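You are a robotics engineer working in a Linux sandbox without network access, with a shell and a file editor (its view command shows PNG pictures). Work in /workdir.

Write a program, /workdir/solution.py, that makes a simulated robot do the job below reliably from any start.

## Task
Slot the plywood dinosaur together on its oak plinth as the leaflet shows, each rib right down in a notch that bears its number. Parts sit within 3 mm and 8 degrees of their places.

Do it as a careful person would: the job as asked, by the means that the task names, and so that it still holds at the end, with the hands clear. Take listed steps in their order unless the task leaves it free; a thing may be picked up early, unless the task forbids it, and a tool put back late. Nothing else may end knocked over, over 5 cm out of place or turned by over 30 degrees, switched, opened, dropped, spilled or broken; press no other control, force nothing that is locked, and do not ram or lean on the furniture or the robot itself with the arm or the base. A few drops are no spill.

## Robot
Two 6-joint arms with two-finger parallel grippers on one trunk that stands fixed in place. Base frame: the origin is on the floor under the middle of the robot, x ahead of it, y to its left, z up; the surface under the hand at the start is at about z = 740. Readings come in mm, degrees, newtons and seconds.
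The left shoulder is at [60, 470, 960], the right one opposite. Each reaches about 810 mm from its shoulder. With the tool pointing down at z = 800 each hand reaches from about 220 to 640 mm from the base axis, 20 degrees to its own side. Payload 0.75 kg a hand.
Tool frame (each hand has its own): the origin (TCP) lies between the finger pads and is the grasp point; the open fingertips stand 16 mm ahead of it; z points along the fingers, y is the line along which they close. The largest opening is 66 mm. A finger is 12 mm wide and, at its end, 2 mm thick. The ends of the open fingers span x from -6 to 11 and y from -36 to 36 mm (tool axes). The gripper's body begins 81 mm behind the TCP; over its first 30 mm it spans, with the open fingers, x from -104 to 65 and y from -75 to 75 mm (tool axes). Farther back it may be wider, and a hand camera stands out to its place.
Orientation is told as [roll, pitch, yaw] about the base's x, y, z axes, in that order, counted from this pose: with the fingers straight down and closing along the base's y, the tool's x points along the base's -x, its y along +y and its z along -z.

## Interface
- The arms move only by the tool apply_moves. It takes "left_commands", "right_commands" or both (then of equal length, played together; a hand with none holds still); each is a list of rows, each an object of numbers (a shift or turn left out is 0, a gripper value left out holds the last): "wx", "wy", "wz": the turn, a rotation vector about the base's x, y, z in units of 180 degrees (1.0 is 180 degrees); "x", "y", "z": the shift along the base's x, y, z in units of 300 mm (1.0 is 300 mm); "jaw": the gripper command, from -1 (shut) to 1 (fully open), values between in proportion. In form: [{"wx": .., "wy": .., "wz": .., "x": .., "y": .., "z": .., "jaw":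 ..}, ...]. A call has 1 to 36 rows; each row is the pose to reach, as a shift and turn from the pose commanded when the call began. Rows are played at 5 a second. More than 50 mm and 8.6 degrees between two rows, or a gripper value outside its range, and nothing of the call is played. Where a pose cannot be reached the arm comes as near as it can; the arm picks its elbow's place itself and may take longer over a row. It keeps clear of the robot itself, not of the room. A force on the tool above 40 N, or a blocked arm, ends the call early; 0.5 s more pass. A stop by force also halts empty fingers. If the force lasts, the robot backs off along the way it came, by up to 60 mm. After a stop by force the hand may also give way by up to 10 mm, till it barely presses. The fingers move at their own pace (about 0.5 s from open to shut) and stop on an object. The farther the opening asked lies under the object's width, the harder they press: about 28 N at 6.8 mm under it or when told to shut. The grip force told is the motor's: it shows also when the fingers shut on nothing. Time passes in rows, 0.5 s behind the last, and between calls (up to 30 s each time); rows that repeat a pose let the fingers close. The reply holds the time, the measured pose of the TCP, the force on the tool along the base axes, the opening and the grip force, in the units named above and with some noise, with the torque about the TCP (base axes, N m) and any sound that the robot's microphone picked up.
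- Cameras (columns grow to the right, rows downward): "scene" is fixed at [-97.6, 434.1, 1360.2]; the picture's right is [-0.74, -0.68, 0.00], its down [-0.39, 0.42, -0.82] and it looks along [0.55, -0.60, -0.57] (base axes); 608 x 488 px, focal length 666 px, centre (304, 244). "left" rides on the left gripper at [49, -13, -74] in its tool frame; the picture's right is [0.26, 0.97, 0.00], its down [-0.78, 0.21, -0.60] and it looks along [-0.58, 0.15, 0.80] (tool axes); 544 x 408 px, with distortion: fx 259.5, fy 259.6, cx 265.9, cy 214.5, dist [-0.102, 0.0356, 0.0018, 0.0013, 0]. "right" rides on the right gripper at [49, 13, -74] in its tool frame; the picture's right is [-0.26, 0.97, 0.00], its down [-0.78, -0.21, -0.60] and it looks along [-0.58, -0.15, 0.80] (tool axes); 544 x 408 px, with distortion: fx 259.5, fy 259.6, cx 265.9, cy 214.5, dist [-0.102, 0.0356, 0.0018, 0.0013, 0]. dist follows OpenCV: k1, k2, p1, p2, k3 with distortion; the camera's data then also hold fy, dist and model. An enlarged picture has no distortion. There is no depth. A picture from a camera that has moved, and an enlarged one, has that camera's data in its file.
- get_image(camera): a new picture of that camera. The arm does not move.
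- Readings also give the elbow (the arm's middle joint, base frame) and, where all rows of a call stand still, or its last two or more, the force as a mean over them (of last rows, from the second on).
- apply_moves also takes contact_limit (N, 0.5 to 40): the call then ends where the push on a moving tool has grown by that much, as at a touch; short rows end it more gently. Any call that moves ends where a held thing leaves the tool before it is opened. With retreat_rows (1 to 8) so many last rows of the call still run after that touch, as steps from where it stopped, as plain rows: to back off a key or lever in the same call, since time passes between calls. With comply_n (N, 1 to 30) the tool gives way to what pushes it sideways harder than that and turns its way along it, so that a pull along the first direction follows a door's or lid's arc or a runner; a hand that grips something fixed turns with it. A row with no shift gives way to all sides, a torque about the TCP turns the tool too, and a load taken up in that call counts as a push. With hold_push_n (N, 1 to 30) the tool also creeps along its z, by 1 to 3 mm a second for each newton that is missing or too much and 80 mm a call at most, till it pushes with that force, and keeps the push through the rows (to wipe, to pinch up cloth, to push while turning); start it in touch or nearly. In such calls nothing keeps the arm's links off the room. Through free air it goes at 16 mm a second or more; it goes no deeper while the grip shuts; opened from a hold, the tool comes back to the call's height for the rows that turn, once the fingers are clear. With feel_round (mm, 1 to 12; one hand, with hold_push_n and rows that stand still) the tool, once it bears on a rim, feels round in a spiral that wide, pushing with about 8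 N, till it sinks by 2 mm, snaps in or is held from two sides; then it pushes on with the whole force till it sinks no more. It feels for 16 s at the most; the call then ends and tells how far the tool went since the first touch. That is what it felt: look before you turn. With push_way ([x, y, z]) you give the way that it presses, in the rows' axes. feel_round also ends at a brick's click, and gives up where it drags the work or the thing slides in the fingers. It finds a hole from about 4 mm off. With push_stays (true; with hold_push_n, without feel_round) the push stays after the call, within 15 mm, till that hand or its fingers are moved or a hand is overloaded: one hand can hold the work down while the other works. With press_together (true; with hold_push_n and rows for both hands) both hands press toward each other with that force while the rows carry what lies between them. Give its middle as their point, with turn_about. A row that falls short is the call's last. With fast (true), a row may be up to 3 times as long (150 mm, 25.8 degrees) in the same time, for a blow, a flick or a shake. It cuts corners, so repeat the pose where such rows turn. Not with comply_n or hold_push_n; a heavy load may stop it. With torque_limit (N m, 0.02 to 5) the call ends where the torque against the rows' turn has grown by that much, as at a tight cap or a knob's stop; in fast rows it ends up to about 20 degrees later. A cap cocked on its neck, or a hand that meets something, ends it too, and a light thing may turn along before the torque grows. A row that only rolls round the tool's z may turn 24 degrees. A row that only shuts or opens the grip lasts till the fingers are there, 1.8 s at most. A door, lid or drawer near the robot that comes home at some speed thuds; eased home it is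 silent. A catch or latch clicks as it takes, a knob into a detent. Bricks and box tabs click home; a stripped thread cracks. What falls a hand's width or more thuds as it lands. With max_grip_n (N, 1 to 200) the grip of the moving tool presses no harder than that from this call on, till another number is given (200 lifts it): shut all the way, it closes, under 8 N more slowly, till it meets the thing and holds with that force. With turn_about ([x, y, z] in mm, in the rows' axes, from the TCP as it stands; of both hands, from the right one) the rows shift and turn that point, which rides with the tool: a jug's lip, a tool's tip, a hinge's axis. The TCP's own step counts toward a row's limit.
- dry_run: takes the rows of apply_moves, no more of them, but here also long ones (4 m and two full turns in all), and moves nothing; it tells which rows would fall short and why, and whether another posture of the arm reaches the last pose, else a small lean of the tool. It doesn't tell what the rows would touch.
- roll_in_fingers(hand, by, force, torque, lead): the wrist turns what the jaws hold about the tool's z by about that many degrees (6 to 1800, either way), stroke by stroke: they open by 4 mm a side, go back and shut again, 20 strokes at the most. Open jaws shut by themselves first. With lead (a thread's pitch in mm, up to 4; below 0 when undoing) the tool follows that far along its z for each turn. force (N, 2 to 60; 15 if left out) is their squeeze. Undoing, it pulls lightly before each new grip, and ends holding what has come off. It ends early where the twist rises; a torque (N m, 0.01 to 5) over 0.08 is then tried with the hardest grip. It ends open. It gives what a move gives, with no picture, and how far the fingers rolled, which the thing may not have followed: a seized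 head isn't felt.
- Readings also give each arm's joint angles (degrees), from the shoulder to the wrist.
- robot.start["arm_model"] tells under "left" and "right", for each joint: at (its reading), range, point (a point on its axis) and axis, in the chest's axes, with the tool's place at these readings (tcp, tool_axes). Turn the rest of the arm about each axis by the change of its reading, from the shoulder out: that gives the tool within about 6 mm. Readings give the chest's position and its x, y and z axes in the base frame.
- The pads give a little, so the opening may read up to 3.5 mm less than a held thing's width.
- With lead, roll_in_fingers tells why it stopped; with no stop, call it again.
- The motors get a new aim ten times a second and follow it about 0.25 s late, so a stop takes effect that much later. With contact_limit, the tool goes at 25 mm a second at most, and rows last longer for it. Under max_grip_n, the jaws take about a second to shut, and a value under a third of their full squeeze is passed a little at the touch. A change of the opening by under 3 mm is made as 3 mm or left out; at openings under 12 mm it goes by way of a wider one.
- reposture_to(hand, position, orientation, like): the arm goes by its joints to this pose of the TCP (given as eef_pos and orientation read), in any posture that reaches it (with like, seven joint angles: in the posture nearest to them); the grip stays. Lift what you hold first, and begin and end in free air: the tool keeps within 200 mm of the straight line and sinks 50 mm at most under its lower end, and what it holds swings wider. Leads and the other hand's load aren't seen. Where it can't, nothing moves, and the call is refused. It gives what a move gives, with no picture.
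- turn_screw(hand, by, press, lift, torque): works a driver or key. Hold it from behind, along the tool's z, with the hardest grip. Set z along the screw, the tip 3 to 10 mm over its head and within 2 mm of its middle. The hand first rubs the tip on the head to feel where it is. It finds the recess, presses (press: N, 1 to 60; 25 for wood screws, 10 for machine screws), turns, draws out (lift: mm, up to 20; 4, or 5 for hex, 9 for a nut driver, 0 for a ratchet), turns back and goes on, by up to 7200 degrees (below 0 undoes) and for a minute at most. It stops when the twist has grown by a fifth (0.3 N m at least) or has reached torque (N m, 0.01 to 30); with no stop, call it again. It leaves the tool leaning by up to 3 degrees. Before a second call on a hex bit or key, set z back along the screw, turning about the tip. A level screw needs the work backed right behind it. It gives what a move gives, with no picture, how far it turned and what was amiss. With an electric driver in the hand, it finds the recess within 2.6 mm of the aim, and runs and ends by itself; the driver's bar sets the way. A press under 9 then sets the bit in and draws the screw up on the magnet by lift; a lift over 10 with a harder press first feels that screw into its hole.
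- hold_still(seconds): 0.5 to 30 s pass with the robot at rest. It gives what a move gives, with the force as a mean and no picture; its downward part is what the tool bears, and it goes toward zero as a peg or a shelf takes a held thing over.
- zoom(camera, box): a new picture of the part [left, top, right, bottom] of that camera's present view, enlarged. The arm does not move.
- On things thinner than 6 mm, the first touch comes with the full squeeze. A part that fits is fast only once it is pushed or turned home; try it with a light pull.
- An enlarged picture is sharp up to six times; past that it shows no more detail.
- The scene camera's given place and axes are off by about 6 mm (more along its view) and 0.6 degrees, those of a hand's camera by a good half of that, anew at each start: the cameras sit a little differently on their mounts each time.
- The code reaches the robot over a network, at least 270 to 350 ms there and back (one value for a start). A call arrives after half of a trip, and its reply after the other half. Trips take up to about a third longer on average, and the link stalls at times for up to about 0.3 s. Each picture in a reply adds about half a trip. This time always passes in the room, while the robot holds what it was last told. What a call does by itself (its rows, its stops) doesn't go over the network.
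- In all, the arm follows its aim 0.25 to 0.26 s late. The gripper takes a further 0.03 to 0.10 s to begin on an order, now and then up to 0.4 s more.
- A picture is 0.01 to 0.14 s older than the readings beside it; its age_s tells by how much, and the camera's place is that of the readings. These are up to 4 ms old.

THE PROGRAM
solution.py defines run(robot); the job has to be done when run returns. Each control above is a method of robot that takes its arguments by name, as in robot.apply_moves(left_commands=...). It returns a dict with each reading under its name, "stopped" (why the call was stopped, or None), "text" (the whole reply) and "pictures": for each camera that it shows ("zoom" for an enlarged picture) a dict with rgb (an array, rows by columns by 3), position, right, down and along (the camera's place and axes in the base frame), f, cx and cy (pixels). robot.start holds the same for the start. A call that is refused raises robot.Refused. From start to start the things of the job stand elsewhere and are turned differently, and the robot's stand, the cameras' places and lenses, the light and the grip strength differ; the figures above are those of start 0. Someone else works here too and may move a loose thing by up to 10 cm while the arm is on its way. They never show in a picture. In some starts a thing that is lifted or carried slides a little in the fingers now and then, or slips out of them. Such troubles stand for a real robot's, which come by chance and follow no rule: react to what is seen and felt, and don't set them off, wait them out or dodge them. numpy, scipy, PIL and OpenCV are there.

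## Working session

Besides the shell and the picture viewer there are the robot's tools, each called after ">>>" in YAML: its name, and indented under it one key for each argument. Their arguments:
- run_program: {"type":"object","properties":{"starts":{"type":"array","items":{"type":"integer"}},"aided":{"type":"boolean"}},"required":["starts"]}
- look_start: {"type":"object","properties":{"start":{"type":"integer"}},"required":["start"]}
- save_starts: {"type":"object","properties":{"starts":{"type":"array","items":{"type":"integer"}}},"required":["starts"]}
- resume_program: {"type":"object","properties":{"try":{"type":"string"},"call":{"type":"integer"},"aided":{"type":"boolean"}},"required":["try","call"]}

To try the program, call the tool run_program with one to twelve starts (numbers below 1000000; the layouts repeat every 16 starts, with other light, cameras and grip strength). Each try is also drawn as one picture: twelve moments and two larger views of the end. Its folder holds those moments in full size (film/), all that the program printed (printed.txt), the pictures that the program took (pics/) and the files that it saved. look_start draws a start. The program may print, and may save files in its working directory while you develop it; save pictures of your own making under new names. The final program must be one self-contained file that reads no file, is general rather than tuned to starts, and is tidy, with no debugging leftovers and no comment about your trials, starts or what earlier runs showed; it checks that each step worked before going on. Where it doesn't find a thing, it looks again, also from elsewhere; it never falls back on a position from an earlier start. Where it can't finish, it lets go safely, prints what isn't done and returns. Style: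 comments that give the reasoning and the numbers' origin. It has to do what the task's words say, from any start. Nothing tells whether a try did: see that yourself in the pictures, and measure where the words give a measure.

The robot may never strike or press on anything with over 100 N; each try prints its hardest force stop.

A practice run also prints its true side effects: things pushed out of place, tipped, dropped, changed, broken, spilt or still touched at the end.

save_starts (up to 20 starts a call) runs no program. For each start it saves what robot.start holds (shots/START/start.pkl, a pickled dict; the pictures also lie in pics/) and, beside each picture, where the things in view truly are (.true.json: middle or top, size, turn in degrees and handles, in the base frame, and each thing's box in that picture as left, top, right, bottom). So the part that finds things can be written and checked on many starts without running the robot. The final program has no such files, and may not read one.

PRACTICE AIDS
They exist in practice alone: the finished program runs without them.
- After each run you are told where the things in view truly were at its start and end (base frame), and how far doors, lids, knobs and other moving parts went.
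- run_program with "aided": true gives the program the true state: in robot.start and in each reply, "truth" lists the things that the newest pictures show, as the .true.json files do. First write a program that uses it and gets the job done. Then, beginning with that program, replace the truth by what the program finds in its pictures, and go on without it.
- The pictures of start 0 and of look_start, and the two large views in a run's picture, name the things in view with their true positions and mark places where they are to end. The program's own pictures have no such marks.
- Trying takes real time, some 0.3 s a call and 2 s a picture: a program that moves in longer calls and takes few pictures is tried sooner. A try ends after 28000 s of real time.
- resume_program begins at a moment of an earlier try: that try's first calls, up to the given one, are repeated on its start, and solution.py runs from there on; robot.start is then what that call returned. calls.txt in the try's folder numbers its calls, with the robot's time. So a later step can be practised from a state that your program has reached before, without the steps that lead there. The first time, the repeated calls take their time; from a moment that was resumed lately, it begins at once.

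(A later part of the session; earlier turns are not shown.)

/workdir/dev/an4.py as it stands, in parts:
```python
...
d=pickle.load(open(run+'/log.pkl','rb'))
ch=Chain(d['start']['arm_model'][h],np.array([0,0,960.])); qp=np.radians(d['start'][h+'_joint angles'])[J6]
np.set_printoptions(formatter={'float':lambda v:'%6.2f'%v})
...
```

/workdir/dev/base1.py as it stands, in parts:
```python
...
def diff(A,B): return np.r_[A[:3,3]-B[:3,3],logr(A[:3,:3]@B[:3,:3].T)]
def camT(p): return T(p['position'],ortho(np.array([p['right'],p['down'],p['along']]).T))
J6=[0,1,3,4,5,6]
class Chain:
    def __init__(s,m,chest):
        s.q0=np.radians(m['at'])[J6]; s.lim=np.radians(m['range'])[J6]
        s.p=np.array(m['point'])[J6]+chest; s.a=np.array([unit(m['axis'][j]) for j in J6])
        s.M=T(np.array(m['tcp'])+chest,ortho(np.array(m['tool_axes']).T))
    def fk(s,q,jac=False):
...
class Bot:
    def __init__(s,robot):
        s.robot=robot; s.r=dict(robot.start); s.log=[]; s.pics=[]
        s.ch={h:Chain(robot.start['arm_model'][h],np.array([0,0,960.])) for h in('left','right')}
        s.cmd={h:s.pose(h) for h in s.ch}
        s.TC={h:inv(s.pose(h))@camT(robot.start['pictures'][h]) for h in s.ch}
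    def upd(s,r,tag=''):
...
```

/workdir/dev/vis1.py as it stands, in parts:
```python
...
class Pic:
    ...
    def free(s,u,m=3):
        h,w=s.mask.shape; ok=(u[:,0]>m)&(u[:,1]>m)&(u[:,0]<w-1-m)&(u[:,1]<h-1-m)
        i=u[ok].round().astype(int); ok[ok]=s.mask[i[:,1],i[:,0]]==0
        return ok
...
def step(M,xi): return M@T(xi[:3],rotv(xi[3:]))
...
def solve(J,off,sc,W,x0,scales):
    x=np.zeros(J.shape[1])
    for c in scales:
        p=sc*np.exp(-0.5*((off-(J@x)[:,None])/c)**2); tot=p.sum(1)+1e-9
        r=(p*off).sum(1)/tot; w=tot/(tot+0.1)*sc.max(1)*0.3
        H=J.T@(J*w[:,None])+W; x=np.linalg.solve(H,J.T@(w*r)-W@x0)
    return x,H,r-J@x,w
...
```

View /tmp/a.png

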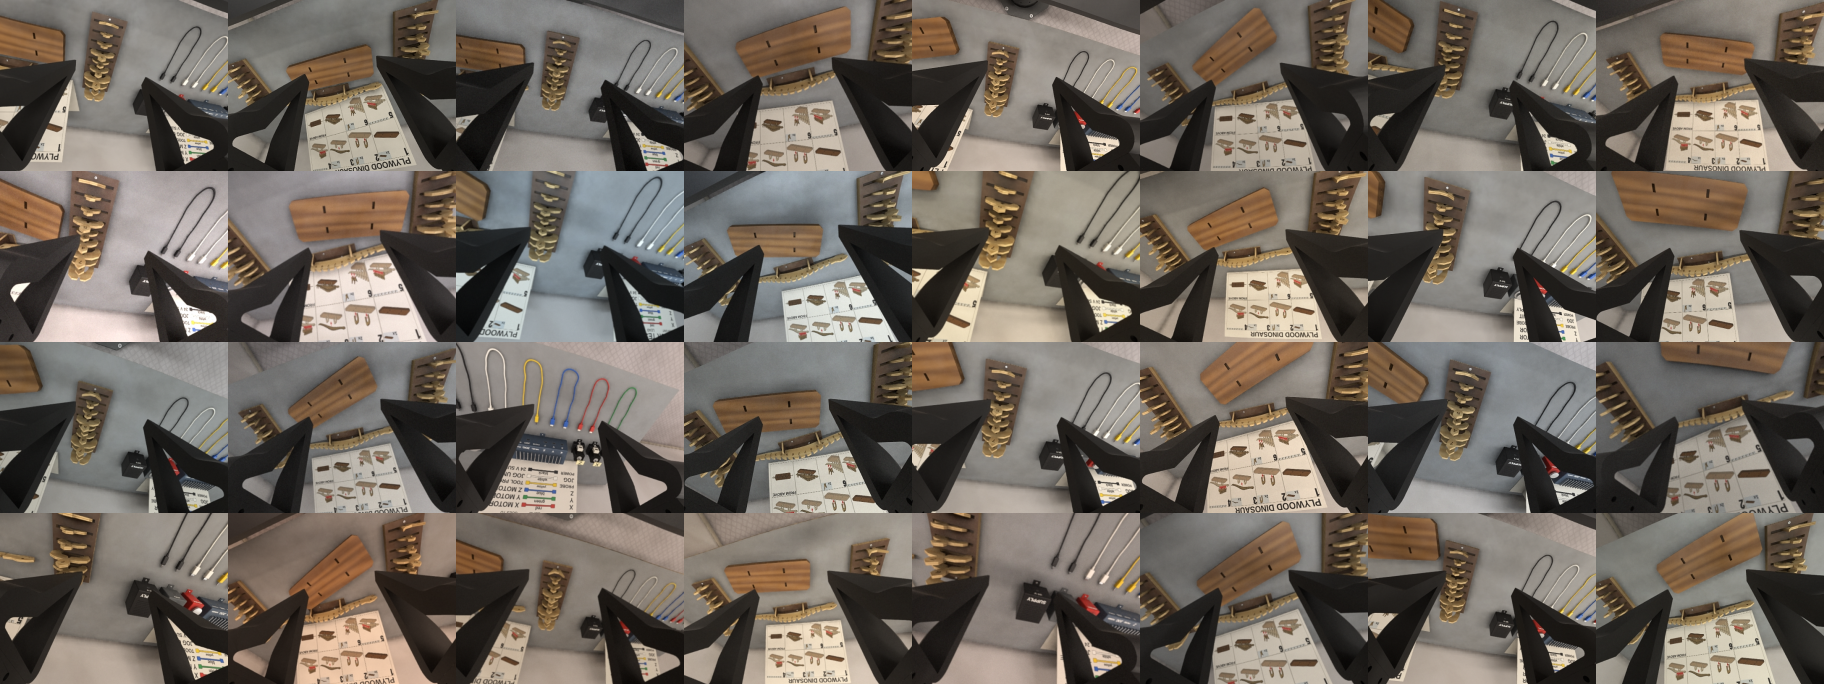

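```bash
mkdir -p /workdir/src; cd /workdir; python3 - <<'E'
import pickle,numpy as np
o,sp=pickle.load(open('dev/bb.pkl','rb')); print(np.round(o,1).tolist()); print(sp)
E
cat > src/00_head.py <<'E'
"""Slots the plywood dinosaur together on its oak plinth, in the leaflet's order.

Lengths are in mm and poses are 4 x 4 matrices.
"""
import itertools

import cv2
import numpy as np
from scipy.optimize import least_squares, linear_sum_assignment
from scipy.spatial import ConvexHull
from scipy.spatial.transform import Rotation


class Trouble(Exception):
    """A step did not work; the text says what was seen or felt."""


# ---------------------------------------------------------------- poses

def twist(six):
    """The pose made of a shift and a rotation vector."""
    pose = np.eye(4)
    pose[:3, :3] = cv2.Rodrigues(np.array(six[3:], float))[0]
    pose[:3, 3] = six[:3]
    return pose


def untwist(pose):
    return np.r_[pose[:3, 3], Rotation.from_matrix(pose[:3, :3]).as_rotvec()]


def shift(x=0.0, y=0.0, z=0.0):
    return twist([x, y, z, 0, 0, 0])


def turn(x=0.0, y=0.0, z=0.0):
    """A turn about the origin, as a rotation vector in degrees."""
    return twist(np.radians([0, 0, 0, x, y, z]))


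def frame(origin, axes):
    """The pose with the given origin and (rounded) x, y and z axes."""
    u, _, v = np.linalg.svd(np.array(axes, float).T)
    pose = shift(*origin)
    pose[:3, :3] = u @ v
    return pose


def inverse(pose):
    back = np.eye(4)
    back[:3, :3] = pose[:3, :3].T
    back[:3, 3] = -pose[:3, 3] @ pose[:3, :3]
    return back


def place(pose, points):
    return np.asarray(points, float) @ pose[:3, :3].T + pose[:3, 3]


def step_to(goal, pose):
    """The shift and turn, along the outer axes, that take pose to goal."""
    return np.r_[goal[:3, 3] - pose[:3, 3], untwist(goal @ inverse(pose))[3:]]


def stepped(pose, six):
    return shift(*(pose[:3, 3] + six[:3])) @ twist(np.r_[0, 0, 0, six[3:]]) @ shift(*-pose[:3, 3]) @ pose


def apart(one, other):
    """How far two poses differ: mm and degrees."""
    six = step_to(one, other)
    return np.linalg.norm(six[:3]), np.degrees(np.linalg.norm(six[3:]))


def line(start, end, mm, degrees):
    """Poses from start (left out) to end, at most so many mm and degrees apart."""
    count = int(np.ceil(max(np.max(np.divide(apart(start, end), (mm, degrees))), 1)))
    six = step_to(end, start)
    return [stepped(start, six * (k + 1) / count) for k in range(count)]


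def heading(pose):
    """The direction of a pose's x axis over the table, in degrees."""
    return np.degrees(np.arctan2(pose[1, 0], pose[0, 0]))


def leeway(mm, degrees, pivot=np.eye(4)):
    """How a body may be off: standard deviations along and about the axes of a pivot in it,
    as a matrix that turns unit errors into twists of the body."""
    axes = pivot[:3, :3]
    carry = np.block([[axes, np.cross(pivot[:3, 3], axes.T).T], [np.zeros((3, 3)), axes]])
    return carry * np.r_[np.broadcast_to(mm, 3), np.radians(np.broadcast_to(degrees, 3))]


E
cat > src/10_solids.py <<'E'
# ---------------------------------------------------------------- solids and bodies

BACKDROP, FACE, CUT, STAINED, HOLE, OAK, OAK_SIDE, RIM, BLACK = range(9)
# How the materials look beside the grey table, measured in hand camera pictures as logarithms:
# brightness, red over green, green over blue. Differences of these ignore light and colour cast.
LOOKS = np.array([[0, 0, 0], [-.2, .17, .36], [.15, .16, .34], [-.7, .18, .15], [-1.2, .18, .2],
                  [-.2, .28, .34], [-.8, .27, .32], [-.3, .16, .32], [-1.2, 0, 0]])


def dotted(segments, pitch):
    """Points along straight edges, and the edges' directions there."""
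    points, tangents = [], []
    for start, end in segments:
        length = np.linalg.norm(end - start)
        count = max(1, round(length / pitch))
        points += [start + (end - start) * (k + .5) / count for k in range(count)]
        tangents += [(end - start) / length] * count
    return np.array(points), np.array(tangents)


class Board:
    """A board cut to an outline. It stands in the x-z plane, or lies flat with its top at z = 0."""

    def __init__(self, outline, thickness, flat=False, holes=(), face=FACE, side=CUT, pitch=2.0):
        self.axes = np.eye(3) if flat else np.array([[1., 0, 0], [0, 0, -1], [0, 1, 0]])
        low, high = (-thickness, 0) if flat else (-thickness / 2, thickness / 2)
        self.outline, self.face, self.side = np.array(outline, float), face, side
        self.sides = np.roll(self.outline, -1, 0) - self.outline
        self.holes = np.array(holes, float).reshape(-1, 2, 2)
        self.box = np.array([[*self.outline.min(0), low], [*self.outline.max(0), high]])
        rings = [np.c_[self.outline, np.full(len(self.outline), level)] for level in (low, high)]
        rings += [np.array([(a, b, high), (c, b, high), (c, d, high), (a, d, high)])
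                  for (a, b), (c, d) in self.holes]
        rings = [ring @ self.axes.T for ring in rings]
        self.corners = np.vstack(rings[:2])
        segments = [pair for ring in rings for pair in zip(ring, np.roll(ring, -1, 0))]
        self.points, self.tangents = dotted(segments + list(zip(*rings[:2])), pitch)

    def cast(self, origin, rays):
        """Where rays from the origin first hit: depth (in ray lengths), facet and material."""
        depth, facet, material = np.full(len(rays), np.inf), *np.zeros((2, len(rays)), int)
        origin, rays = origin @ self.axes, rays @ self.axes + 1e-12
        slabs = (self.box[:, None] - origin) / rays
        enter, leave = np.maximum(slabs.min(0), 0), slabs.max(0)
        near = np.flatnonzero(enter.max(1) < leave.min(1))
        rays, enter, leave = rays[near], enter[near, 2:], leave[near, 2:]
        away = self.outline - origin[:2]
        slant = rays[:, :1] * self.sides[:, 1] - rays[:, 1:2] * self.sides[:, 0] + 1e-12
        reach = (away[:, 0] * self.sides[:, 1] - away[:, 1] * self.sides[:, 0]) / slant
        share = (away[:, 0] * rays[:, 1:2] - away[:, 1] * rays[:, :1]) / slant
        crossed = (share >= 0) & (share < 1)
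        # An odd number of crossings before the ray enters the board's plane: it lands on the face.
        on_face = (crossed & (reach < enter)).sum(1) % 2 == 1
        reach = np.where(crossed & (reach >= enter) & (reach < leave), reach, np.inf)
        spot = (origin[:2] + enter * rays[:, :2])[:, None]
        in_hole = ((spot > self.holes[:, 0]) & (spot < self.holes[:, 1])).all(2).any(1)
        depth[near] = np.where(on_face, enter[:, 0], reach.min(1))
        facet[near] = np.where(on_face, -1, reach.argmin(1))
        material[near] = np.where(on_face, np.where(in_hole, HOLE, self.face), self.side)
        return depth, facet, material


class Lump:
    """A convex piece of a black gripper. Only the edges listed are known well enough to be fitted."""

    def __init__(self, corners, edges=()):
        self.corners = np.array(corners, float)
        self.planes = np.unique(ConvexHull(self.corners).equations.round(6), axis=0)
        self.points, self.tangents = (dotted(self.corners[list(edges)], 1.0) if edges
                                      else np.zeros((2, 0, 3)))

    def outside(self, points):
        """About how far points lie outside (below zero: inside)."""
        return (points @ self.planes[:, :3].T + self.planes[:, 3]).max(-1)

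    def cast(self, origin, rays):
        slant = rays @ self.planes[:, :3].T + 1e-12
        reach = -(self.planes[:, :3] @ origin + self.planes[:, 3]) / slant
        enter = np.where(slant < 0, reach, -np.inf).max(1)
        leave = np.where(slant > 0, reach, np.inf).min(1)
        depth = np.where((enter < leave) & (enter > 0), enter, np.inf)
        return depth, np.zeros(len(rays), int), np.full(len(rays), BLACK)


class Body:
    """A solid (or a bare frame) with its pose in its parent; without a parent, in the room."""

    def __init__(self, solid=None, local=np.eye(4), parent=None, name=""):
        self.solid, self.local, self.parent, self.name = solid, local, parent, name

    @property
    def pose(self):
        return self.local if self.parent is None else self.parent.pose @ self.local

    def rides_on(self, other):
        return self is other or (self.parent is not None and self.parent.rides_on(other))

    def hang_on(self, parent):
        """Changes the parent without moving."""
        self.local = self.pose if parent is None else inverse(parent.pose) @ self.pose
        self.parent = parent


E
cat > src/20_kit.py <<'E'
# ---------------------------------------------------------------- the kit, as measured in close-ups

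PLY = 6.0            # thickness of every part
SLOT = 3.3           # half the width of every slot and notch
LEG_PITCH = 66.0     # mortises, and the notches under the backbone, from the middle
SUNK = 12.0          # depth of the racks' slots and of the mortises
RACK_SLOTS = np.arange(-120, 121, 30)
# The backbone's notches from head to tail, for ribs 1 to 7, ribs 7 to 1 and the two spikes.
NOTCHES = np.r_[np.arange(-143, 144, 22), 169, 195]
RISE = [29, 34, 41, 49.4, 57.4, 63.75, 67.1]
FLOORS = np.r_[RISE, RISE[::-1], 23.8, 21.4]
TOOTH = 11.0         # height of the teeth over the notches' floors


def mirrored(half):
    return [*half, *[(-x, z) for x, z in half[::-1] if x > 0]]


def oblong(x, y):
    return [(-x, -y), (x, -y), (x, y), (-x, y)]


def rib_outline(size):
    width, slot, crest = 16 + 5 * size, 18 + 6 * size, 23 + 3 * size
    neck, plate = slot + 14, 9.5 + size / 2
    return mirrored([(0, neck + crest), (plate, neck + .66 * crest), (plate, neck + .36 * crest), (7, neck),
                     (.57 * width, neck - 4), (.9 * width, 20 + 5 * size), (width, 9 + 3 * size),
                     (.8 * width, 0), (.6 * width, 0), (.63 * width, 2 + 3 * size), (.45 * width, slot - 19),
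                     (5.5, slot - 13), (SLOT, slot - 10), (SLOT, slot)])


def backbone_outline():
    def notch(at, floor, fore, aft, way):
        return [(at - 6, fore), (at - SLOT, fore - 3 * way), (at - SLOT, floor),
                (at + SLOT, floor), (at + SLOT, aft - 3 * way), (at + 6, aft)]

    def back(at):
        return np.interp(at, np.r_[-166, NOTCHES, 212], np.r_[34.5, FLOORS + TOOTH, 30])

    points = [(-217.5, 21), (-200.8, 34.5), (-182.8, 39), (-166.3, 34.5)]
    for at, floor in zip(NOTCHES, FLOORS):
        points += notch(at, floor, back(at - 6), back(at + 6), 1)
    points += [(212, 30), (236, 37.5), (216, 15.3), (192, 7), (169, 8.7), (143, 11.3), (121, 14), (99, 17)]
    belly = [(77, 20.5), *notch(LEG_PITCH, 34, 23.3, 21.7, -1)[::-1], (55, 24.5), (33, 28.2), (11, 30)]
    points += mirrored(belly) + [(-99, 17), (-121, 14), (-143, 11.3), (-166.8, 8.3)]
    return points + [(-178.8, 2.5), (-208.8, .5), (-211.5, 7), (-195.5, 11.3), (-215.5, 12.3)]


SHAPES = {f"rib {size}": Board(rib_outline(size), PLY) for size in range(1, 8)}
SHAPES["leg frame"] = Board(mirrored([(SLOT, 88), (SLOT, 97), (5.8, 100), (20, 100), (34, 86), (40, 58), (38, 12),
                                      (37, 0), (21, 0), (20, 12), (22, 48), (14, 66), (0, 70)]), PLY)
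SHAPES["spike"] = Board(mirrored([(8, 38), (25, 63), (27, 61), (16, 22), (14, 0), (5.5, 0), (SLOT, 4), (SLOT, 22)]),
                        PLY)
BACKBONE = Board(backbone_outline(), PLY)
PLINTH = Board(mirrored([(148, -60), (160, -48), (160, 48), (148, 60)]), 22, True,
               [((x - 3.5, y - 9.5), (x + 3.5, y + 9.5)) for x, y in oblong(LEG_PITCH, 29)], OAK, OAK_SIDE, 3)
RACK = Board(oblong(140, 55), 18, True, [((x - 3.4, -46), (x + 3.4, 46)) for x in RACK_SLOTS], STAINED, RIM, 3)
STAND = Board(oblong(85, 25), 6, True, (), STAINED, RIM, 3)
UPRIGHT = Board([(-24, 0), (24, 0), (16, 45), (-16, 45)], PLY, face=STAINED)

# The gripper in its tool frame. A finger is given for y > 0, with its pad at y = 0.
TIP = 16.0
FINGER = [Lump([(x, y, TIP) for y in (0, 1.56) for x in (-1.36, 8.65)]
               + [(x, y, -14) for y in (2.85, 15.1) for x in (-11.8, 14.6)],
               [(0, 1), (2, 3), (0, 2), (1, 3), (0, 4), (1, 5), (2, 6), (3, 7)]),
          Lump([(x, y, -14) for y in (2.85, 15.1) for x in (-11.8, 14.6)]
               + [(x, y, -42) for y in (3, 24) for x in (-20, 26)]
               + [(x, y, -81) for y in (3, 24) for x in (-22, 20)])]
GRIPPER = [Lump(list(itertools.product((-25, 25), (-75, 75), (-81, -111)))),
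           Lump(list(itertools.product((-104, 25), (-25, 25), (-81, -150))))]


E
cat > src/30_vision.py <<'E'
# ---------------------------------------------------------------- seeing

def channels(rgb):
    """Brightness, red over green and green over blue, as logarithms (the 6 calms dark pixels)."""
    return np.log(rgb + 6) @ np.float32([[1 / 3, 1, 0], [1 / 3, -1, 1], [1 / 3, 0, -1]])


def sample(image, pixels):
    return cv2.remap(image, pixels.astype(np.float32), None, cv2.INTER_LINEAR, borderMode=cv2.BORDER_REPLICATE)


class View:
    """An undistorted picture, the camera that took it and the grippers as they stood then."""

    def __init__(self, picture, camera, grippers):
        self.rgb = np.float32(picture["rgb"])
        self.focus, self.centre = picture["f"], np.array([picture["cx"], picture["cy"]]) - .5
        self.camera, self.grippers = camera, grippers

    def pixels(self, points):
        return points[..., :2] / np.maximum(points[..., 2:], 1) * self.focus + self.centre

    def rays(self, pixels):
        return np.c_[(pixels - self.centre) / self.focus, np.ones(len(pixels))]

    def within(self, pixels):
        return ((pixels > 3) & (pixels < np.array(self.rgb.shape[1::-1]) - 4)).all(-1)

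    def cast(self, bodies, rays):
        """Depth, body, facet and material of what each ray meets first."""
        found = [np.full(len(rays), np.inf), *np.zeros((3, len(rays)), int)]
        for number, body in enumerate([*bodies, *self.grippers]):
            eye = inverse(body.pose) @ self.camera.pose
            depth, facet, material = body.solid.cast(eye[:3, 3], rays @ eye[:3, :3].T)
            nearer = depth < found[0]
            found = [np.where(nearer, new, old) for new, old in zip((depth, number + 1, facet, material), found)]
        return found


class Edges:
    """Points on the edges of some bodies that a view should show, with the materials on both sides."""

    def __init__(self, view, scene, bodies, room=2.0):
        poses = [inverse(view.camera.pose) @ body.pose for body in bodies]
        self.view, self.bodies = view, bodies
        self.owner = np.concatenate([np.full(len(body.solid.points), k) for k, body in enumerate(bodies)])
        self.points = np.vstack([place(pose, body.solid.points) for pose, body in zip(poses, bodies)])
        self.along = np.vstack([body.solid.tangents @ pose[:3, :3].T for pose, body in zip(poses, bodies)])
        self.pixels = view.pixels(self.points)
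        self.keep((self.points[:, 2] > 20) & view.within(self.pixels))
        self.keep(view.cast(scene, self.points)[0] > 1 - .15 / self.points[:, 2])
        self.along = view.pixels(self.points + .1 * self.along) - self.pixels
        length = np.linalg.norm(self.along, axis=1) + 1e-9
        self.along /= length[:, None]
        self.across = self.along[:, ::-1] * (1, -1)
        beside = np.vstack([self.pixels + self.across * offset for offset in (-room, -.05, .05, room)])
        _, body, facet, material = (found.reshape(4, -1) for found in view.cast(scene, view.rays(beside)))
        self.sides = material[1:3].T
        # An edge between two pieces of plywood shows only by its shading, so it is a weak witness.
        self.clear = (material[1] != material[2]) & ~np.isin(self.sides, (FACE, CUT)).all(1)
        self.keep((material[0] == material[1]) & (material[2] == material[3])
                  & (self.clear | (body[1] != body[2]) | (facet[1] != facet[2]))
                  & (self.sides != BLACK).any(1) & (length * self.points[:, 2] / view.focus > .025))

    def keep(self, chosen):
        for name, value in vars(self).items():
            if isinstance(value, np.ndarray):
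                setattr(self, name, value[chosen])

    def slopes(self, free):
        """Pixels by which each edge moves across itself per unit error of the free bodies."""
        x, y, z = self.points.T
        pull = np.c_[self.across, -(self.across[:, 0] * x + self.across[:, 1] * y) / z]
        pull *= (self.view.focus / z)[:, None]
        blocks = []
        for body, spread in free.items():
            pose = inverse(self.view.camera.pose) @ body.pose
            local = pull @ pose[:3, :3]
            carried = np.array([owner.rides_on(body) for owner in self.bodies], int)[self.owner]
            sign = carried - self.view.camera.rides_on(body)
            blocks.append(np.c_[local, np.cross(place(inverse(pose), self.points), local)] @ spread * sign[:, None])
        return np.hstack(blocks)

    def profile(self, reach, pitch):
        """How much each place across each edge looks like that edge (0 to 1), and its steepness there."""
        pad = round(2.5 / pitch)
        offsets = np.arange(-reach / pitch - pad, reach / pitch + pad + 1) * pitch
        spots = self.pixels[:, None] + self.across[:, None] * offsets[:, None]
        rgb = sum(sample(self.view.rgb, spots + self.along[:, None] * side) for side in (-1.2, 0, 1.2)) / 3

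        def at(*steps):
            return sum(rgb[:, pad + k:len(offsets) - pad + k] for k in steps) / len(steps)

        jump = channels(at(pad, pad - 1)) - channels(at(-pad, 1 - pad))
        wanted = (LOOKS[self.sides[:, 1]] - LOOKS[self.sides[:, 0]])[:, None]
        # Brightness changes with shading, most of all behind things; blur takes up to half the colour.
        light = np.where((self.sides == BACKDROP).any(1), .5, .35)[:, None]
        tint = np.where(np.isin(self.sides, (HOLE, BLACK)).any(1), .09, .04)[:, None]
        miss, colour = jump[..., 1:] - .85 * wanted[..., 1:], .25 * wanted[..., 1:]
        misfit = (miss ** 2).sum(2) - (miss * colour).sum(2) ** 2 / (tint ** 2 + (colour ** 2).sum(2))
        misfit = misfit / tint ** 2 + ((jump[..., 0] - wanted[..., 0]) / light) ** 2
        one = round(1 / pitch)
        slope = (at(one) - at(-one)) / (rgb.mean(1, keepdims=True) + 6)
        steep = np.sqrt(slope.mean(2) ** 2 + 6 * slope.var(2))
        likeness = np.exp(-misfit / 4) * steep ** 2 / (steep ** 2 + .1 ** 2)
        return likeness * self.view.within(spots[:, pad:len(offsets) - pad]), steep

    def matches(self, reach):
        """The three likeliest places of each edge within reach: offsets in pixels, and scores."""
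        likeness, steep = self.profile(reach + .5, .5)
        before, here, after = steep[:, :-2], steep[:, 1:-1], steep[:, 2:]
        score = np.where((here > before) & (here >= after), likeness[:, 1:-1], 0)
        bend = np.minimum(before - 2 * here + after, -1e-6)
        offset = np.arange(-reach, reach + .1, .5) + np.clip(.25 * (before - after) / bend, -.5, .5)
        best = np.argsort(-score, 1)[:, :3]
        return np.take_along_axis(offset, best, 1), np.take_along_axis(score, best, 1)


def visible_edges(views, scene, bodies, room=2.0):
    return [edges for edges in (Edges(view, scene, bodies, room) for view in views) if len(edges.owner)]


def support(views, scene, bodies):
    """Of the clear edge points that the views should show: the share found within a pixel, and their number."""
    found = []
    for edges in visible_edges(views, scene, bodies):
        found += list((edges.matches(1)[1][:, 0] > .15)[edges.clear])
    return sum(found) / max(len(found), 1), len(found)


def nudge(free, errors):
    for (body, spread), part in zip(free.items(), errors.reshape(len(free), -1)):
        body.local = body.local @ twist(spread @ part)


def rough_errors(views, scene, bodies, free):
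    """Searches the whole leeway for the errors that put most clear edges on likely places."""
    reach, slopes, tables = 70, [], []
    for edges in visible_edges(views, scene, bodies, room=3.0):
        edges.keep(np.flatnonzero(edges.clear)[::1 + edges.clear.sum() // 300])
        if len(edges.owner):
            slopes.append(edges.slopes(free))
            tables.append(np.float32(edges.profile(reach, 1)[0]))
    if not slopes:
        return np.zeros(6 * len(free))
    slopes, table = np.vstack(slopes), np.vstack(tables)
    chance = np.random.default_rng(0)
    trials = chance.normal(size=(6000, slopes.shape[1]))
    # The best trials breed, in ever narrower steps and with ever less allowance in pixels.
    for allowance, scatter in ((4, .3), (3, .2), (2, .12), (1, .07), (1, .04), (1, 0)):
        eased = cv2.GaussianBlur(cv2.dilate(table, np.ones((1, 2 * allowance + 1))), (0, 1), allowance)
        columns = np.clip(np.rint(trials @ slopes.T).astype(int) + reach, 0, 2 * reach)
        merit = eased[np.arange(len(table)), columns].mean(1) - .003 * (trials ** 2).sum(1)
        trials = np.repeat(trials[np.argsort(-merit)[:30]], 70, 0)
        trials[1:] += chance.normal(size=trials[1:].shape) * scatter
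    return trials[0]


def fit(views, scene, bodies, free, search=False):
    """Moves the free bodies (a dict of their leeways) till the edges of bodies lie on those in the views.
    Returns the information gained, in the leeways' units."""
    total = np.zeros(6 * len(free))
    gained = np.zeros((len(total), len(total)))
    if search:
        total = rough_errors(views, scene, bodies, free)
        nudge(free, total)
    for reach in (8, 4, 3):
        seen = visible_edges(views, scene, bodies)
        if not seen:
            break
        slopes = np.vstack([edges.slopes(free) for edges in seen])
        offsets, scores = (np.vstack(part) for part in zip(*(edges.matches(reach) for edges in seen)))
        scores *= np.where(np.concatenate([edges.clear for edges in seen]), 1, .3 * (reach < 8))[:, None]
        errors = np.zeros(len(total))
        # Each point leans to the match nearest to the present guess; far matches fade out step by step.
        for width in np.geomspace(.6 * reach, max(.5, reach / 6), 8):
            lean = scores * np.exp(-.5 * ((offsets - (slopes @ errors)[:, None]) / width) ** 2)
            trust = lean.sum(1) + 1e-9
            weight = .3 * scores[:, 0] * trust / (trust + .1)
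            gained = slopes.T @ (slopes * weight[:, None])
            wish = slopes.T @ (weight * (lean * offsets).sum(1) / trust)
            errors = np.linalg.solve(gained + np.eye(len(total)), wish - total)
        nudge(free, errors)
        total = total + errors
    return gained


def wood_map(view, materials):
    """Per pixel, how much it looks like one of the materials."""
    looks = channels(cv2.GaussianBlur(view.rgb, (0, 0), 1.2))
    # Wood is yellower than all else, so the least yellow third of the lit pixels shows the cast of grey.
    lit = looks[looks[..., 0] > np.percentile(looks[..., 0], 40)]
    looks -= np.median(lit[lit[:, 2] <= np.percentile(lit[:, 2], 33)], 0)
    misfit = (((looks[..., None, :] - LOOKS) / (.4, .05, .08)) ** 2).sum(-1)
    odds = np.exp(-misfit / 2) + 1e-4 * (np.arange(len(LOOKS)) == BACKDROP)
    odds[..., [HOLE, OAK_SIDE, RIM]] = 0
    return np.float32(odds[..., list(materials)].sum(-1) / odds.sum(-1))


def likely_places(view, bodies, materials, turns, count=3):
    """Poses on the table where a patch of the materials has the plan of the bodies, best first.
    The first body carries the others and keeps its height."""
    cell, start = 3.0, bodies[0].pose
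    height = start[2, 3]
    x, y = np.meshgrid(np.arange(100, 800, cell), np.arange(-850, 450, cell))
    points = place(inverse(view.camera.pose), np.dstack([x, y, np.full_like(x, height)]))
    pixels = view.pixels(points)
    shown = view.within(pixels) & (points[..., 2] > 50)
    shown[shown] = view.cast([], points[shown])[0] > 1
    wood = sample(wood_map(view, materials), pixels)
    found = []
    for angle in turns:
        plan = np.zeros((181, 181), np.uint8)
        for body in bodies:
            corners = place(turn(z=angle) @ shift(*-start[:3, 3]) @ body.pose, body.solid.corners)
            for ring in np.split(np.int32(np.rint(corners[:, :2] / cell)) + 90, 2):
                cv2.fillPoly(plan, [ring], 1)
        around = np.float32(cv2.dilate(plan, np.ones((13, 13))) - cv2.dilate(plan, np.ones((3, 3))))
        merit = (cv2.filter2D((wood - .2) * shown, -1, np.float32(plan / plan.sum()), borderType=0)
                 - cv2.filter2D(wood * shown, -1, around / around.sum(), borderType=0))
        for _ in range(count):
            top = np.unravel_index(merit.argmax(), merit.shape)
            found.append((merit[top], shift(x[top], y[top], height) @ turn(z=angle) @ shift(*-start[:3, 3]) @ start))
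            merit[np.hypot(x - x[top], y - y[top]) < 60] = -1
    best = []
    for merit, pose in sorted(found, key=lambda entry: -entry[0]):
        if merit > .15 and len(best) < count and all(np.any(np.greater(apart(pose, other), 30)) for other in best):
            best.append(pose)
    return best


E
cat > src/40_arm.py <<'E'
# ---------------------------------------------------------------- the arms

DOWN = turn(y=180)   # fingers straight down, closing along y, the camera on the side of -x
JOINTS = [0, 1, 3, 4, 5, 6]   # the third of the seven readings is a dummy


def pointing(yaw=0.0, lean=0.0):
    """The tool turned about the vertical, with its wrist leaning to the camera's side."""
    return turn(z=yaw) @ turn(y=-lean) @ DOWN


class Arm:
    """An arm that is told and tells true poses: it makes up for the errors of its readings and for friction."""

    def __init__(self, robot, side):
        self.robot, self.side = robot, side
        start = robot.start
        model, chest = start["arm_model"][side], frame(start["chest position"], start["chest axes"])
        self.zero, self.limits = np.radians(model["at"])[JOINTS], np.radians(model["range"])[JOINTS]
        self.pivots = place(chest, np.array(model["point"])[JOINTS])
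        self.axes = np.array(model["axis"])[JOINTS] @ chest[:3, :3].T
        self.axes /= np.linalg.norm(self.axes, axis=1, keepdims=True)
        self.tool = chest @ frame(model["tcp"], model["tool_axes"])
        # The readings' errors: zeros of the joints, a twist of the base, a twist of the tool.
        self.errors = np.zeros(18)
        # Friction lets each joint stand anywhere within +-play of its aim; dragged tells at which end it is.
        self.play, self.dragged = np.radians([.12, .8, .45, .15, .25, .15]), np.zeros(6)
        self.sag = np.zeros(6)
        self.lens = picture = start["pictures"][side]
        self.held, self.mount = None, np.eye(4)
        self.read(start)
        self.aim = self.reading
        self.mount = inverse(self.reading) @ frame(picture["position"], [picture[k] for k in ("right", "down", "along")])
        self.read(start)

    def chain(self, angles):
        """The tool's pose as it would be read at these joint angles, and its Jacobian."""
        pose, pivots, axes = np.eye(4), [], []
        for pivot, axis, angle in zip(self.pivots, self.axes, angles - self.zero):
            pivots.append(place(pose, pivot))
            axes.append(pose[:3, :3] @ axis)
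            joint = twist([0, 0, 0, *axis * angle])
            joint[:3, 3] = pivot - joint[:3, :3] @ pivot
            pose = pose @ joint
        pose = pose @ self.tool
        return pose, np.hstack([np.cross(axes, pose[:3, 3] - pivots), axes]).T

    def unchain(self, pose, angles):
        """The joint angles near the given ones at which pose would be read, or None."""
        scale = np.repeat([1, 200], 3)   # a turn counts as the way of the wrist, 200 mm behind the TCP
        for _ in range(40):
            reached, slopes = self.chain(angles)
            miss, slopes = step_to(pose, reached) * scale, slopes * scale[:, None]
            if np.abs(miss).max() < .01:
                return angles
            change = np.linalg.solve(slopes.T @ slopes + 4 * np.eye(6), slopes.T @ miss)
            angles = angles + change / max(1, np.abs(change).max() / .3)
        return None

    def true_pose(self, angles):
        return twist(self.errors[6:12]) @ self.chain(angles + self.errors[:6])[0] @ twist(self.errors[12:])

    def angles_for(self, pose, near):
        """Joint readings for a true pose, or None. The elbow stays bent by 18 degrees: nearer to
        straight, making up for sag and friction would ask for poses out of reach."""
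        bare = inverse(twist(self.errors[6:12])) @ pose @ inverse(twist(self.errors[12:]))
        angles = self.unchain(bare, near + self.errors[:6])
        if angles is None:
            return None
        angles = angles - self.errors[:6]
        spare = np.radians([3, 3, 16, 3, 3, 3])
        return angles if ((angles > self.limits[:, 0] + spare) & (angles < self.limits[:, 1] - .05)).all() else None

    def reaches(self, *poses):
        for pose in poses:
            # Start from a plain elbow-up posture that faces the pose.
            way = pose[:2, 3] - self.pivots[0, :2]
            bearing = np.arctan2(way[1], way[0])
            yaw = np.arctan2(-pose[0, 1], pose[1, 1])
            if self.angles_for(pose, np.array([bearing, .4, 1.3, 0, 1.2, bearing - yaw])) is None:
                return False
        return True

    def read(self, reply):
        """Takes in a reply's readings and sets up the gripper's bodies anew."""
        self.reading = shift(*reply[f"{self.side}_eef_pos"])
        self.reading[:3, :3] = Rotation.from_euler("xyz", reply[f"{self.side}_orientation"], True).as_matrix()
        self.reading = self.reading @ DOWN
        # The pose is read more finely than the joints are.
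        rough = np.radians(reply[f"{self.side}_joint angles"])[JOINTS]
        fine = self.unchain(self.reading, rough)
        self.angles = rough if fine is None else fine
        self.gap = reply[f"{self.side}_finger_gap"]
        self.rebuild()

    def rebuild(self):
        self.hand = Body(None, self.true_pose(self.angles))
        self.camera = Body(None, self.mount, self.hand)
        self.bodies = gripper_bodies(self.hand, self.gap)
        if self.held:
            self.held.parent = self.hand

    @property
    def pose(self):
        return self.hand.pose

    def plan(self, goals, pace):
        """Joint angles along straight lines through the goals."""
        path, angles, at = [], self.angles, self.pose
        for goal in goals:
            for pose in line(at, goal, pace, 6):
                angles = self.angles_for(pose, angles)
                if angles is None:
                    raise Trouble(f"the {self.side} arm cannot reach {pose[:3, 3].round()}")
                path.append(angles)
            at = goal
        return path

    def send(self, aims, gap=None):
        """Plays poses, given as the robot reads them, as rows."""
        poses = [pose for start, end in zip([self.aim, *aims], aims) for pose in line(start, end, 45, 8)]
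        for first in range(0, len(poses), 36):
            rows = []
            for pose in poses[first:first + 36]:
                six = step_to(pose, self.aim) / np.repeat([300, np.pi], 3)
                rows.append(dict(zip(("x", "y", "z", "wx", "wy", "wz"), map(float, six))))
                if gap is not None:
                    rows[-1]["jaw"] = gap / 33 - 1
            reply = self.robot.apply_moves(**{f"{self.side}_commands": rows})
            self.aim = pose
            self.read(reply)
            if reply["stopped"] and "left the tool" not in reply["stopped"]:
                self.aim, self.sag, self.dragged = self.reading, np.zeros(6), np.zeros(6)
                raise Trouble(f"the {self.side} arm was stopped: {reply['stopped']}")

    def move(self, *goals, pace=35, gap=None, touching=False):
        """Goes through true poses, pace mm a row. Each joint's aim leads by its play, so that joints
        which turn back start with the others. Unless something is touched, what is left of the way
        corrects the play and the sag."""
        path = self.plan(goals, pace)
        before, dragged, aims = self.angles, self.dragged, []
        for last, angles in zip([before, *path], path):
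            self.dragged = np.clip(self.dragged + (angles - last) / np.radians(.06), -1, 1)
            for point in ([angles] if aims else [last, angles]):
                aims.append(stepped(self.chain(point + self.play * self.dragged)[0], self.sag))
        self.send(aims + aims[-1:], gap)
        if touching:
            return
        if np.abs(path[-1] - before).max() < np.radians(8):
            short = (path[-1] - self.angles) * self.dragged
            self.play = np.clip(self.play + .3 * short * (self.dragged * dragged < -.8), .001, .035)
        self.sag = step_to(self.aim, self.chain(self.angles + self.play * self.dragged)[0])

    def settle(self, goal, mm=.6, degrees=.5, pace=12):
        """Goes to a pose near by, and corrects till it is there."""
        for _ in range(5):
            self.move(goal, pace=pace)
            if np.all(np.less(apart(goal, self.pose), (mm, degrees))):
                break

    def grip(self, gap):
        """Sets the opening; the arm holds still meanwhile."""
        self.send([self.aim] * 3, gap)

    def box_around(self, points):
        """The part of the camera's picture that shows the points, in the picture's own shape."""
        lens, size = self.lens, np.array(self.lens["rgb"].shape[1::-1], float)
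        local = place(inverse(self.camera.pose), points)
        flat = local[:, :2] / np.maximum(local[:, 2:], 20)
        square = (flat ** 2).sum(1, keepdims=True)
        bent = flat * (1 + lens["dist"][0] * square + lens["dist"][1] * square ** 2)
        pixels = np.clip(bent * lens["f"] + (lens["cx"], lens["cy"]), 0, size)
        span = size * np.clip((np.ptp(pixels, axis=0) / size).max() + .04, 1 / 6, 1)
        corner = np.clip((pixels.min(0) + pixels.max(0) - span) / 2, 0, size - span)
        return [*corner, *(corner + span)]

    def looking_at(self, point, distance, yaw, lean):
        """The tool's pose that has a point in the middle of the picture's half that the fingers leave free."""
        pose = pointing(yaw, lean)
        sight = (pose @ self.mount)[:3, :3] @ (0, -.36, .93)
        return shift(*(point - distance * sight - place(pose, self.mount[:3, 3]))) @ pose


def gripper_bodies(hand, gap):
    fingers = [Body(lump, shift(y=way * gap / 2) @ np.diag([1, way, 1, 1]), hand) for lump in FINGER for way in (1, -1)]
    return fingers + [Body(lump, np.eye(4), hand) for lump in GRIPPER]


E
```

```text
[[-217.5, 21.0], [-200.7, 34.2], [-182.7, 39.2], [-166.4, 34.2], [-148.7, 39.1], [-146.4, 35.7], [-146.4, 29.0], [-140.3, 29.0], [-139.8, 38.0], [-136.7, 40.6], [-126.7, 44.0], [-124.2, 40.7], [-124.3, 34.0], [-117.9, 34.0], [-117.7, 43.5], [-114.4, 46.0], [-104.6, 51.5], [-102.2, 47.3], [-102.3, 41.1], [-96.1, 41.1], [-95.7, 50.6], [-92.3, 53.3], [-82.6, 59.5], [-80.5, 55.2], [-80.5, 49.3], [-74.0, 49.4], [-73.7, 58.7], [-70.2, 61.4], [-60.4, 67.6], [-58.4, 63.3], [-58.4, 57.3], [-51.9, 57.4], [-51.7, 66.5], [-48.3, 69.0], [-38.3, 74.1], [-36.3, 70.1], [-36.5, 63.8], [-29.8, 63.8], [-29.9, 72.3], [-26.8, 75.0], [-16.3, 77.7], [-14.3, 74.2], [-14.4, 67.1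], [-7.8, 67.1], [-7.8, 75.3], [-5.4, 78.1], [5.5, 78.0], [7.8, 75.2], [7.7, 67.1], [14.3, 67.1], [14.2, 74.3], [16.3, 77.7], [26.9, 75.1], [29.8, 72.4], [29.7, 63.7], [36.3, 63.7], [36.2, 70.2], [38.3, 74.1], [48.3, 68.8], [51.7, 66.4], [51.8, 57.3], [58.4, 57.4], [58.0, 64.5], [61.0, 67.2], [70.1, 61.3], [73.6, 58.7], [73.8, 49.4], [80.4, 49.4], [79.6, 55.9], [82.6, 59.4], [92.2, 53.2], [95.7, 50.6], [95.7, 41.0], [102.6, 40.9], [102.0, 48.1], [105.0, 51.2], [114.4, 45.9], [117.6, 43.5], [117.7, 34.0], [124.6, 33.9], [124.3, 41.3], [126.4, 44.3], [136.4, 40.2], [139.6, 38.0], [139.8, 29.0], [146.5, 28.8], [146.4, 36.2], [148.7, 38.8], [163.4, 35.3], [165.8, 32.9], [165.8, 23.8], [172.6, 23.8], [172.4, 31.7], [174.7, 34.5], [189.5, 32.7], [192.0, 29.9], [191.8, 21.4], [198.4, 21.4], [198.4, 28.8], [200.9, 32.1], [212.2, 30.2], [236.2, 37.8], [216.3, 15.1], [192.0, 7.2], [169.0, 8.3], [142.9, 10.4], [120.9, 13.0], [98.9, 16.5], [77.0, 20.7], [72.0, 21.6], [69.3, 25.0], [69.3, 34.0], [62.7, 34.0], [62.7, 26.3], [60.0, 23.3], [55.0, 24.5], [33.0, 27.9], [11.0, 29.9], [-11.0, 30.2], [-33.1, 28.6], [-55.0, 24.6], [-60.0, 23.3], [-62.7, 26.3], [-62.7, 34.0], [-69.3, 34.0], [-69.3, 25.0], [-72.0, 21.6], [-77.1, 20.9], [-99.1, 17.6], [-121.0, 13.9], [-143.0, 11.1], [-166.8, 8.2], [-178.8, 2.2], [-208.5, 0.4], [-211.5, 7.0], [-195.5, 11.3], [-215.5, 12.3]]
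[84.98667397 24.89271248  6.36412576 23.85820293 15.96284264 51.24839773]
```

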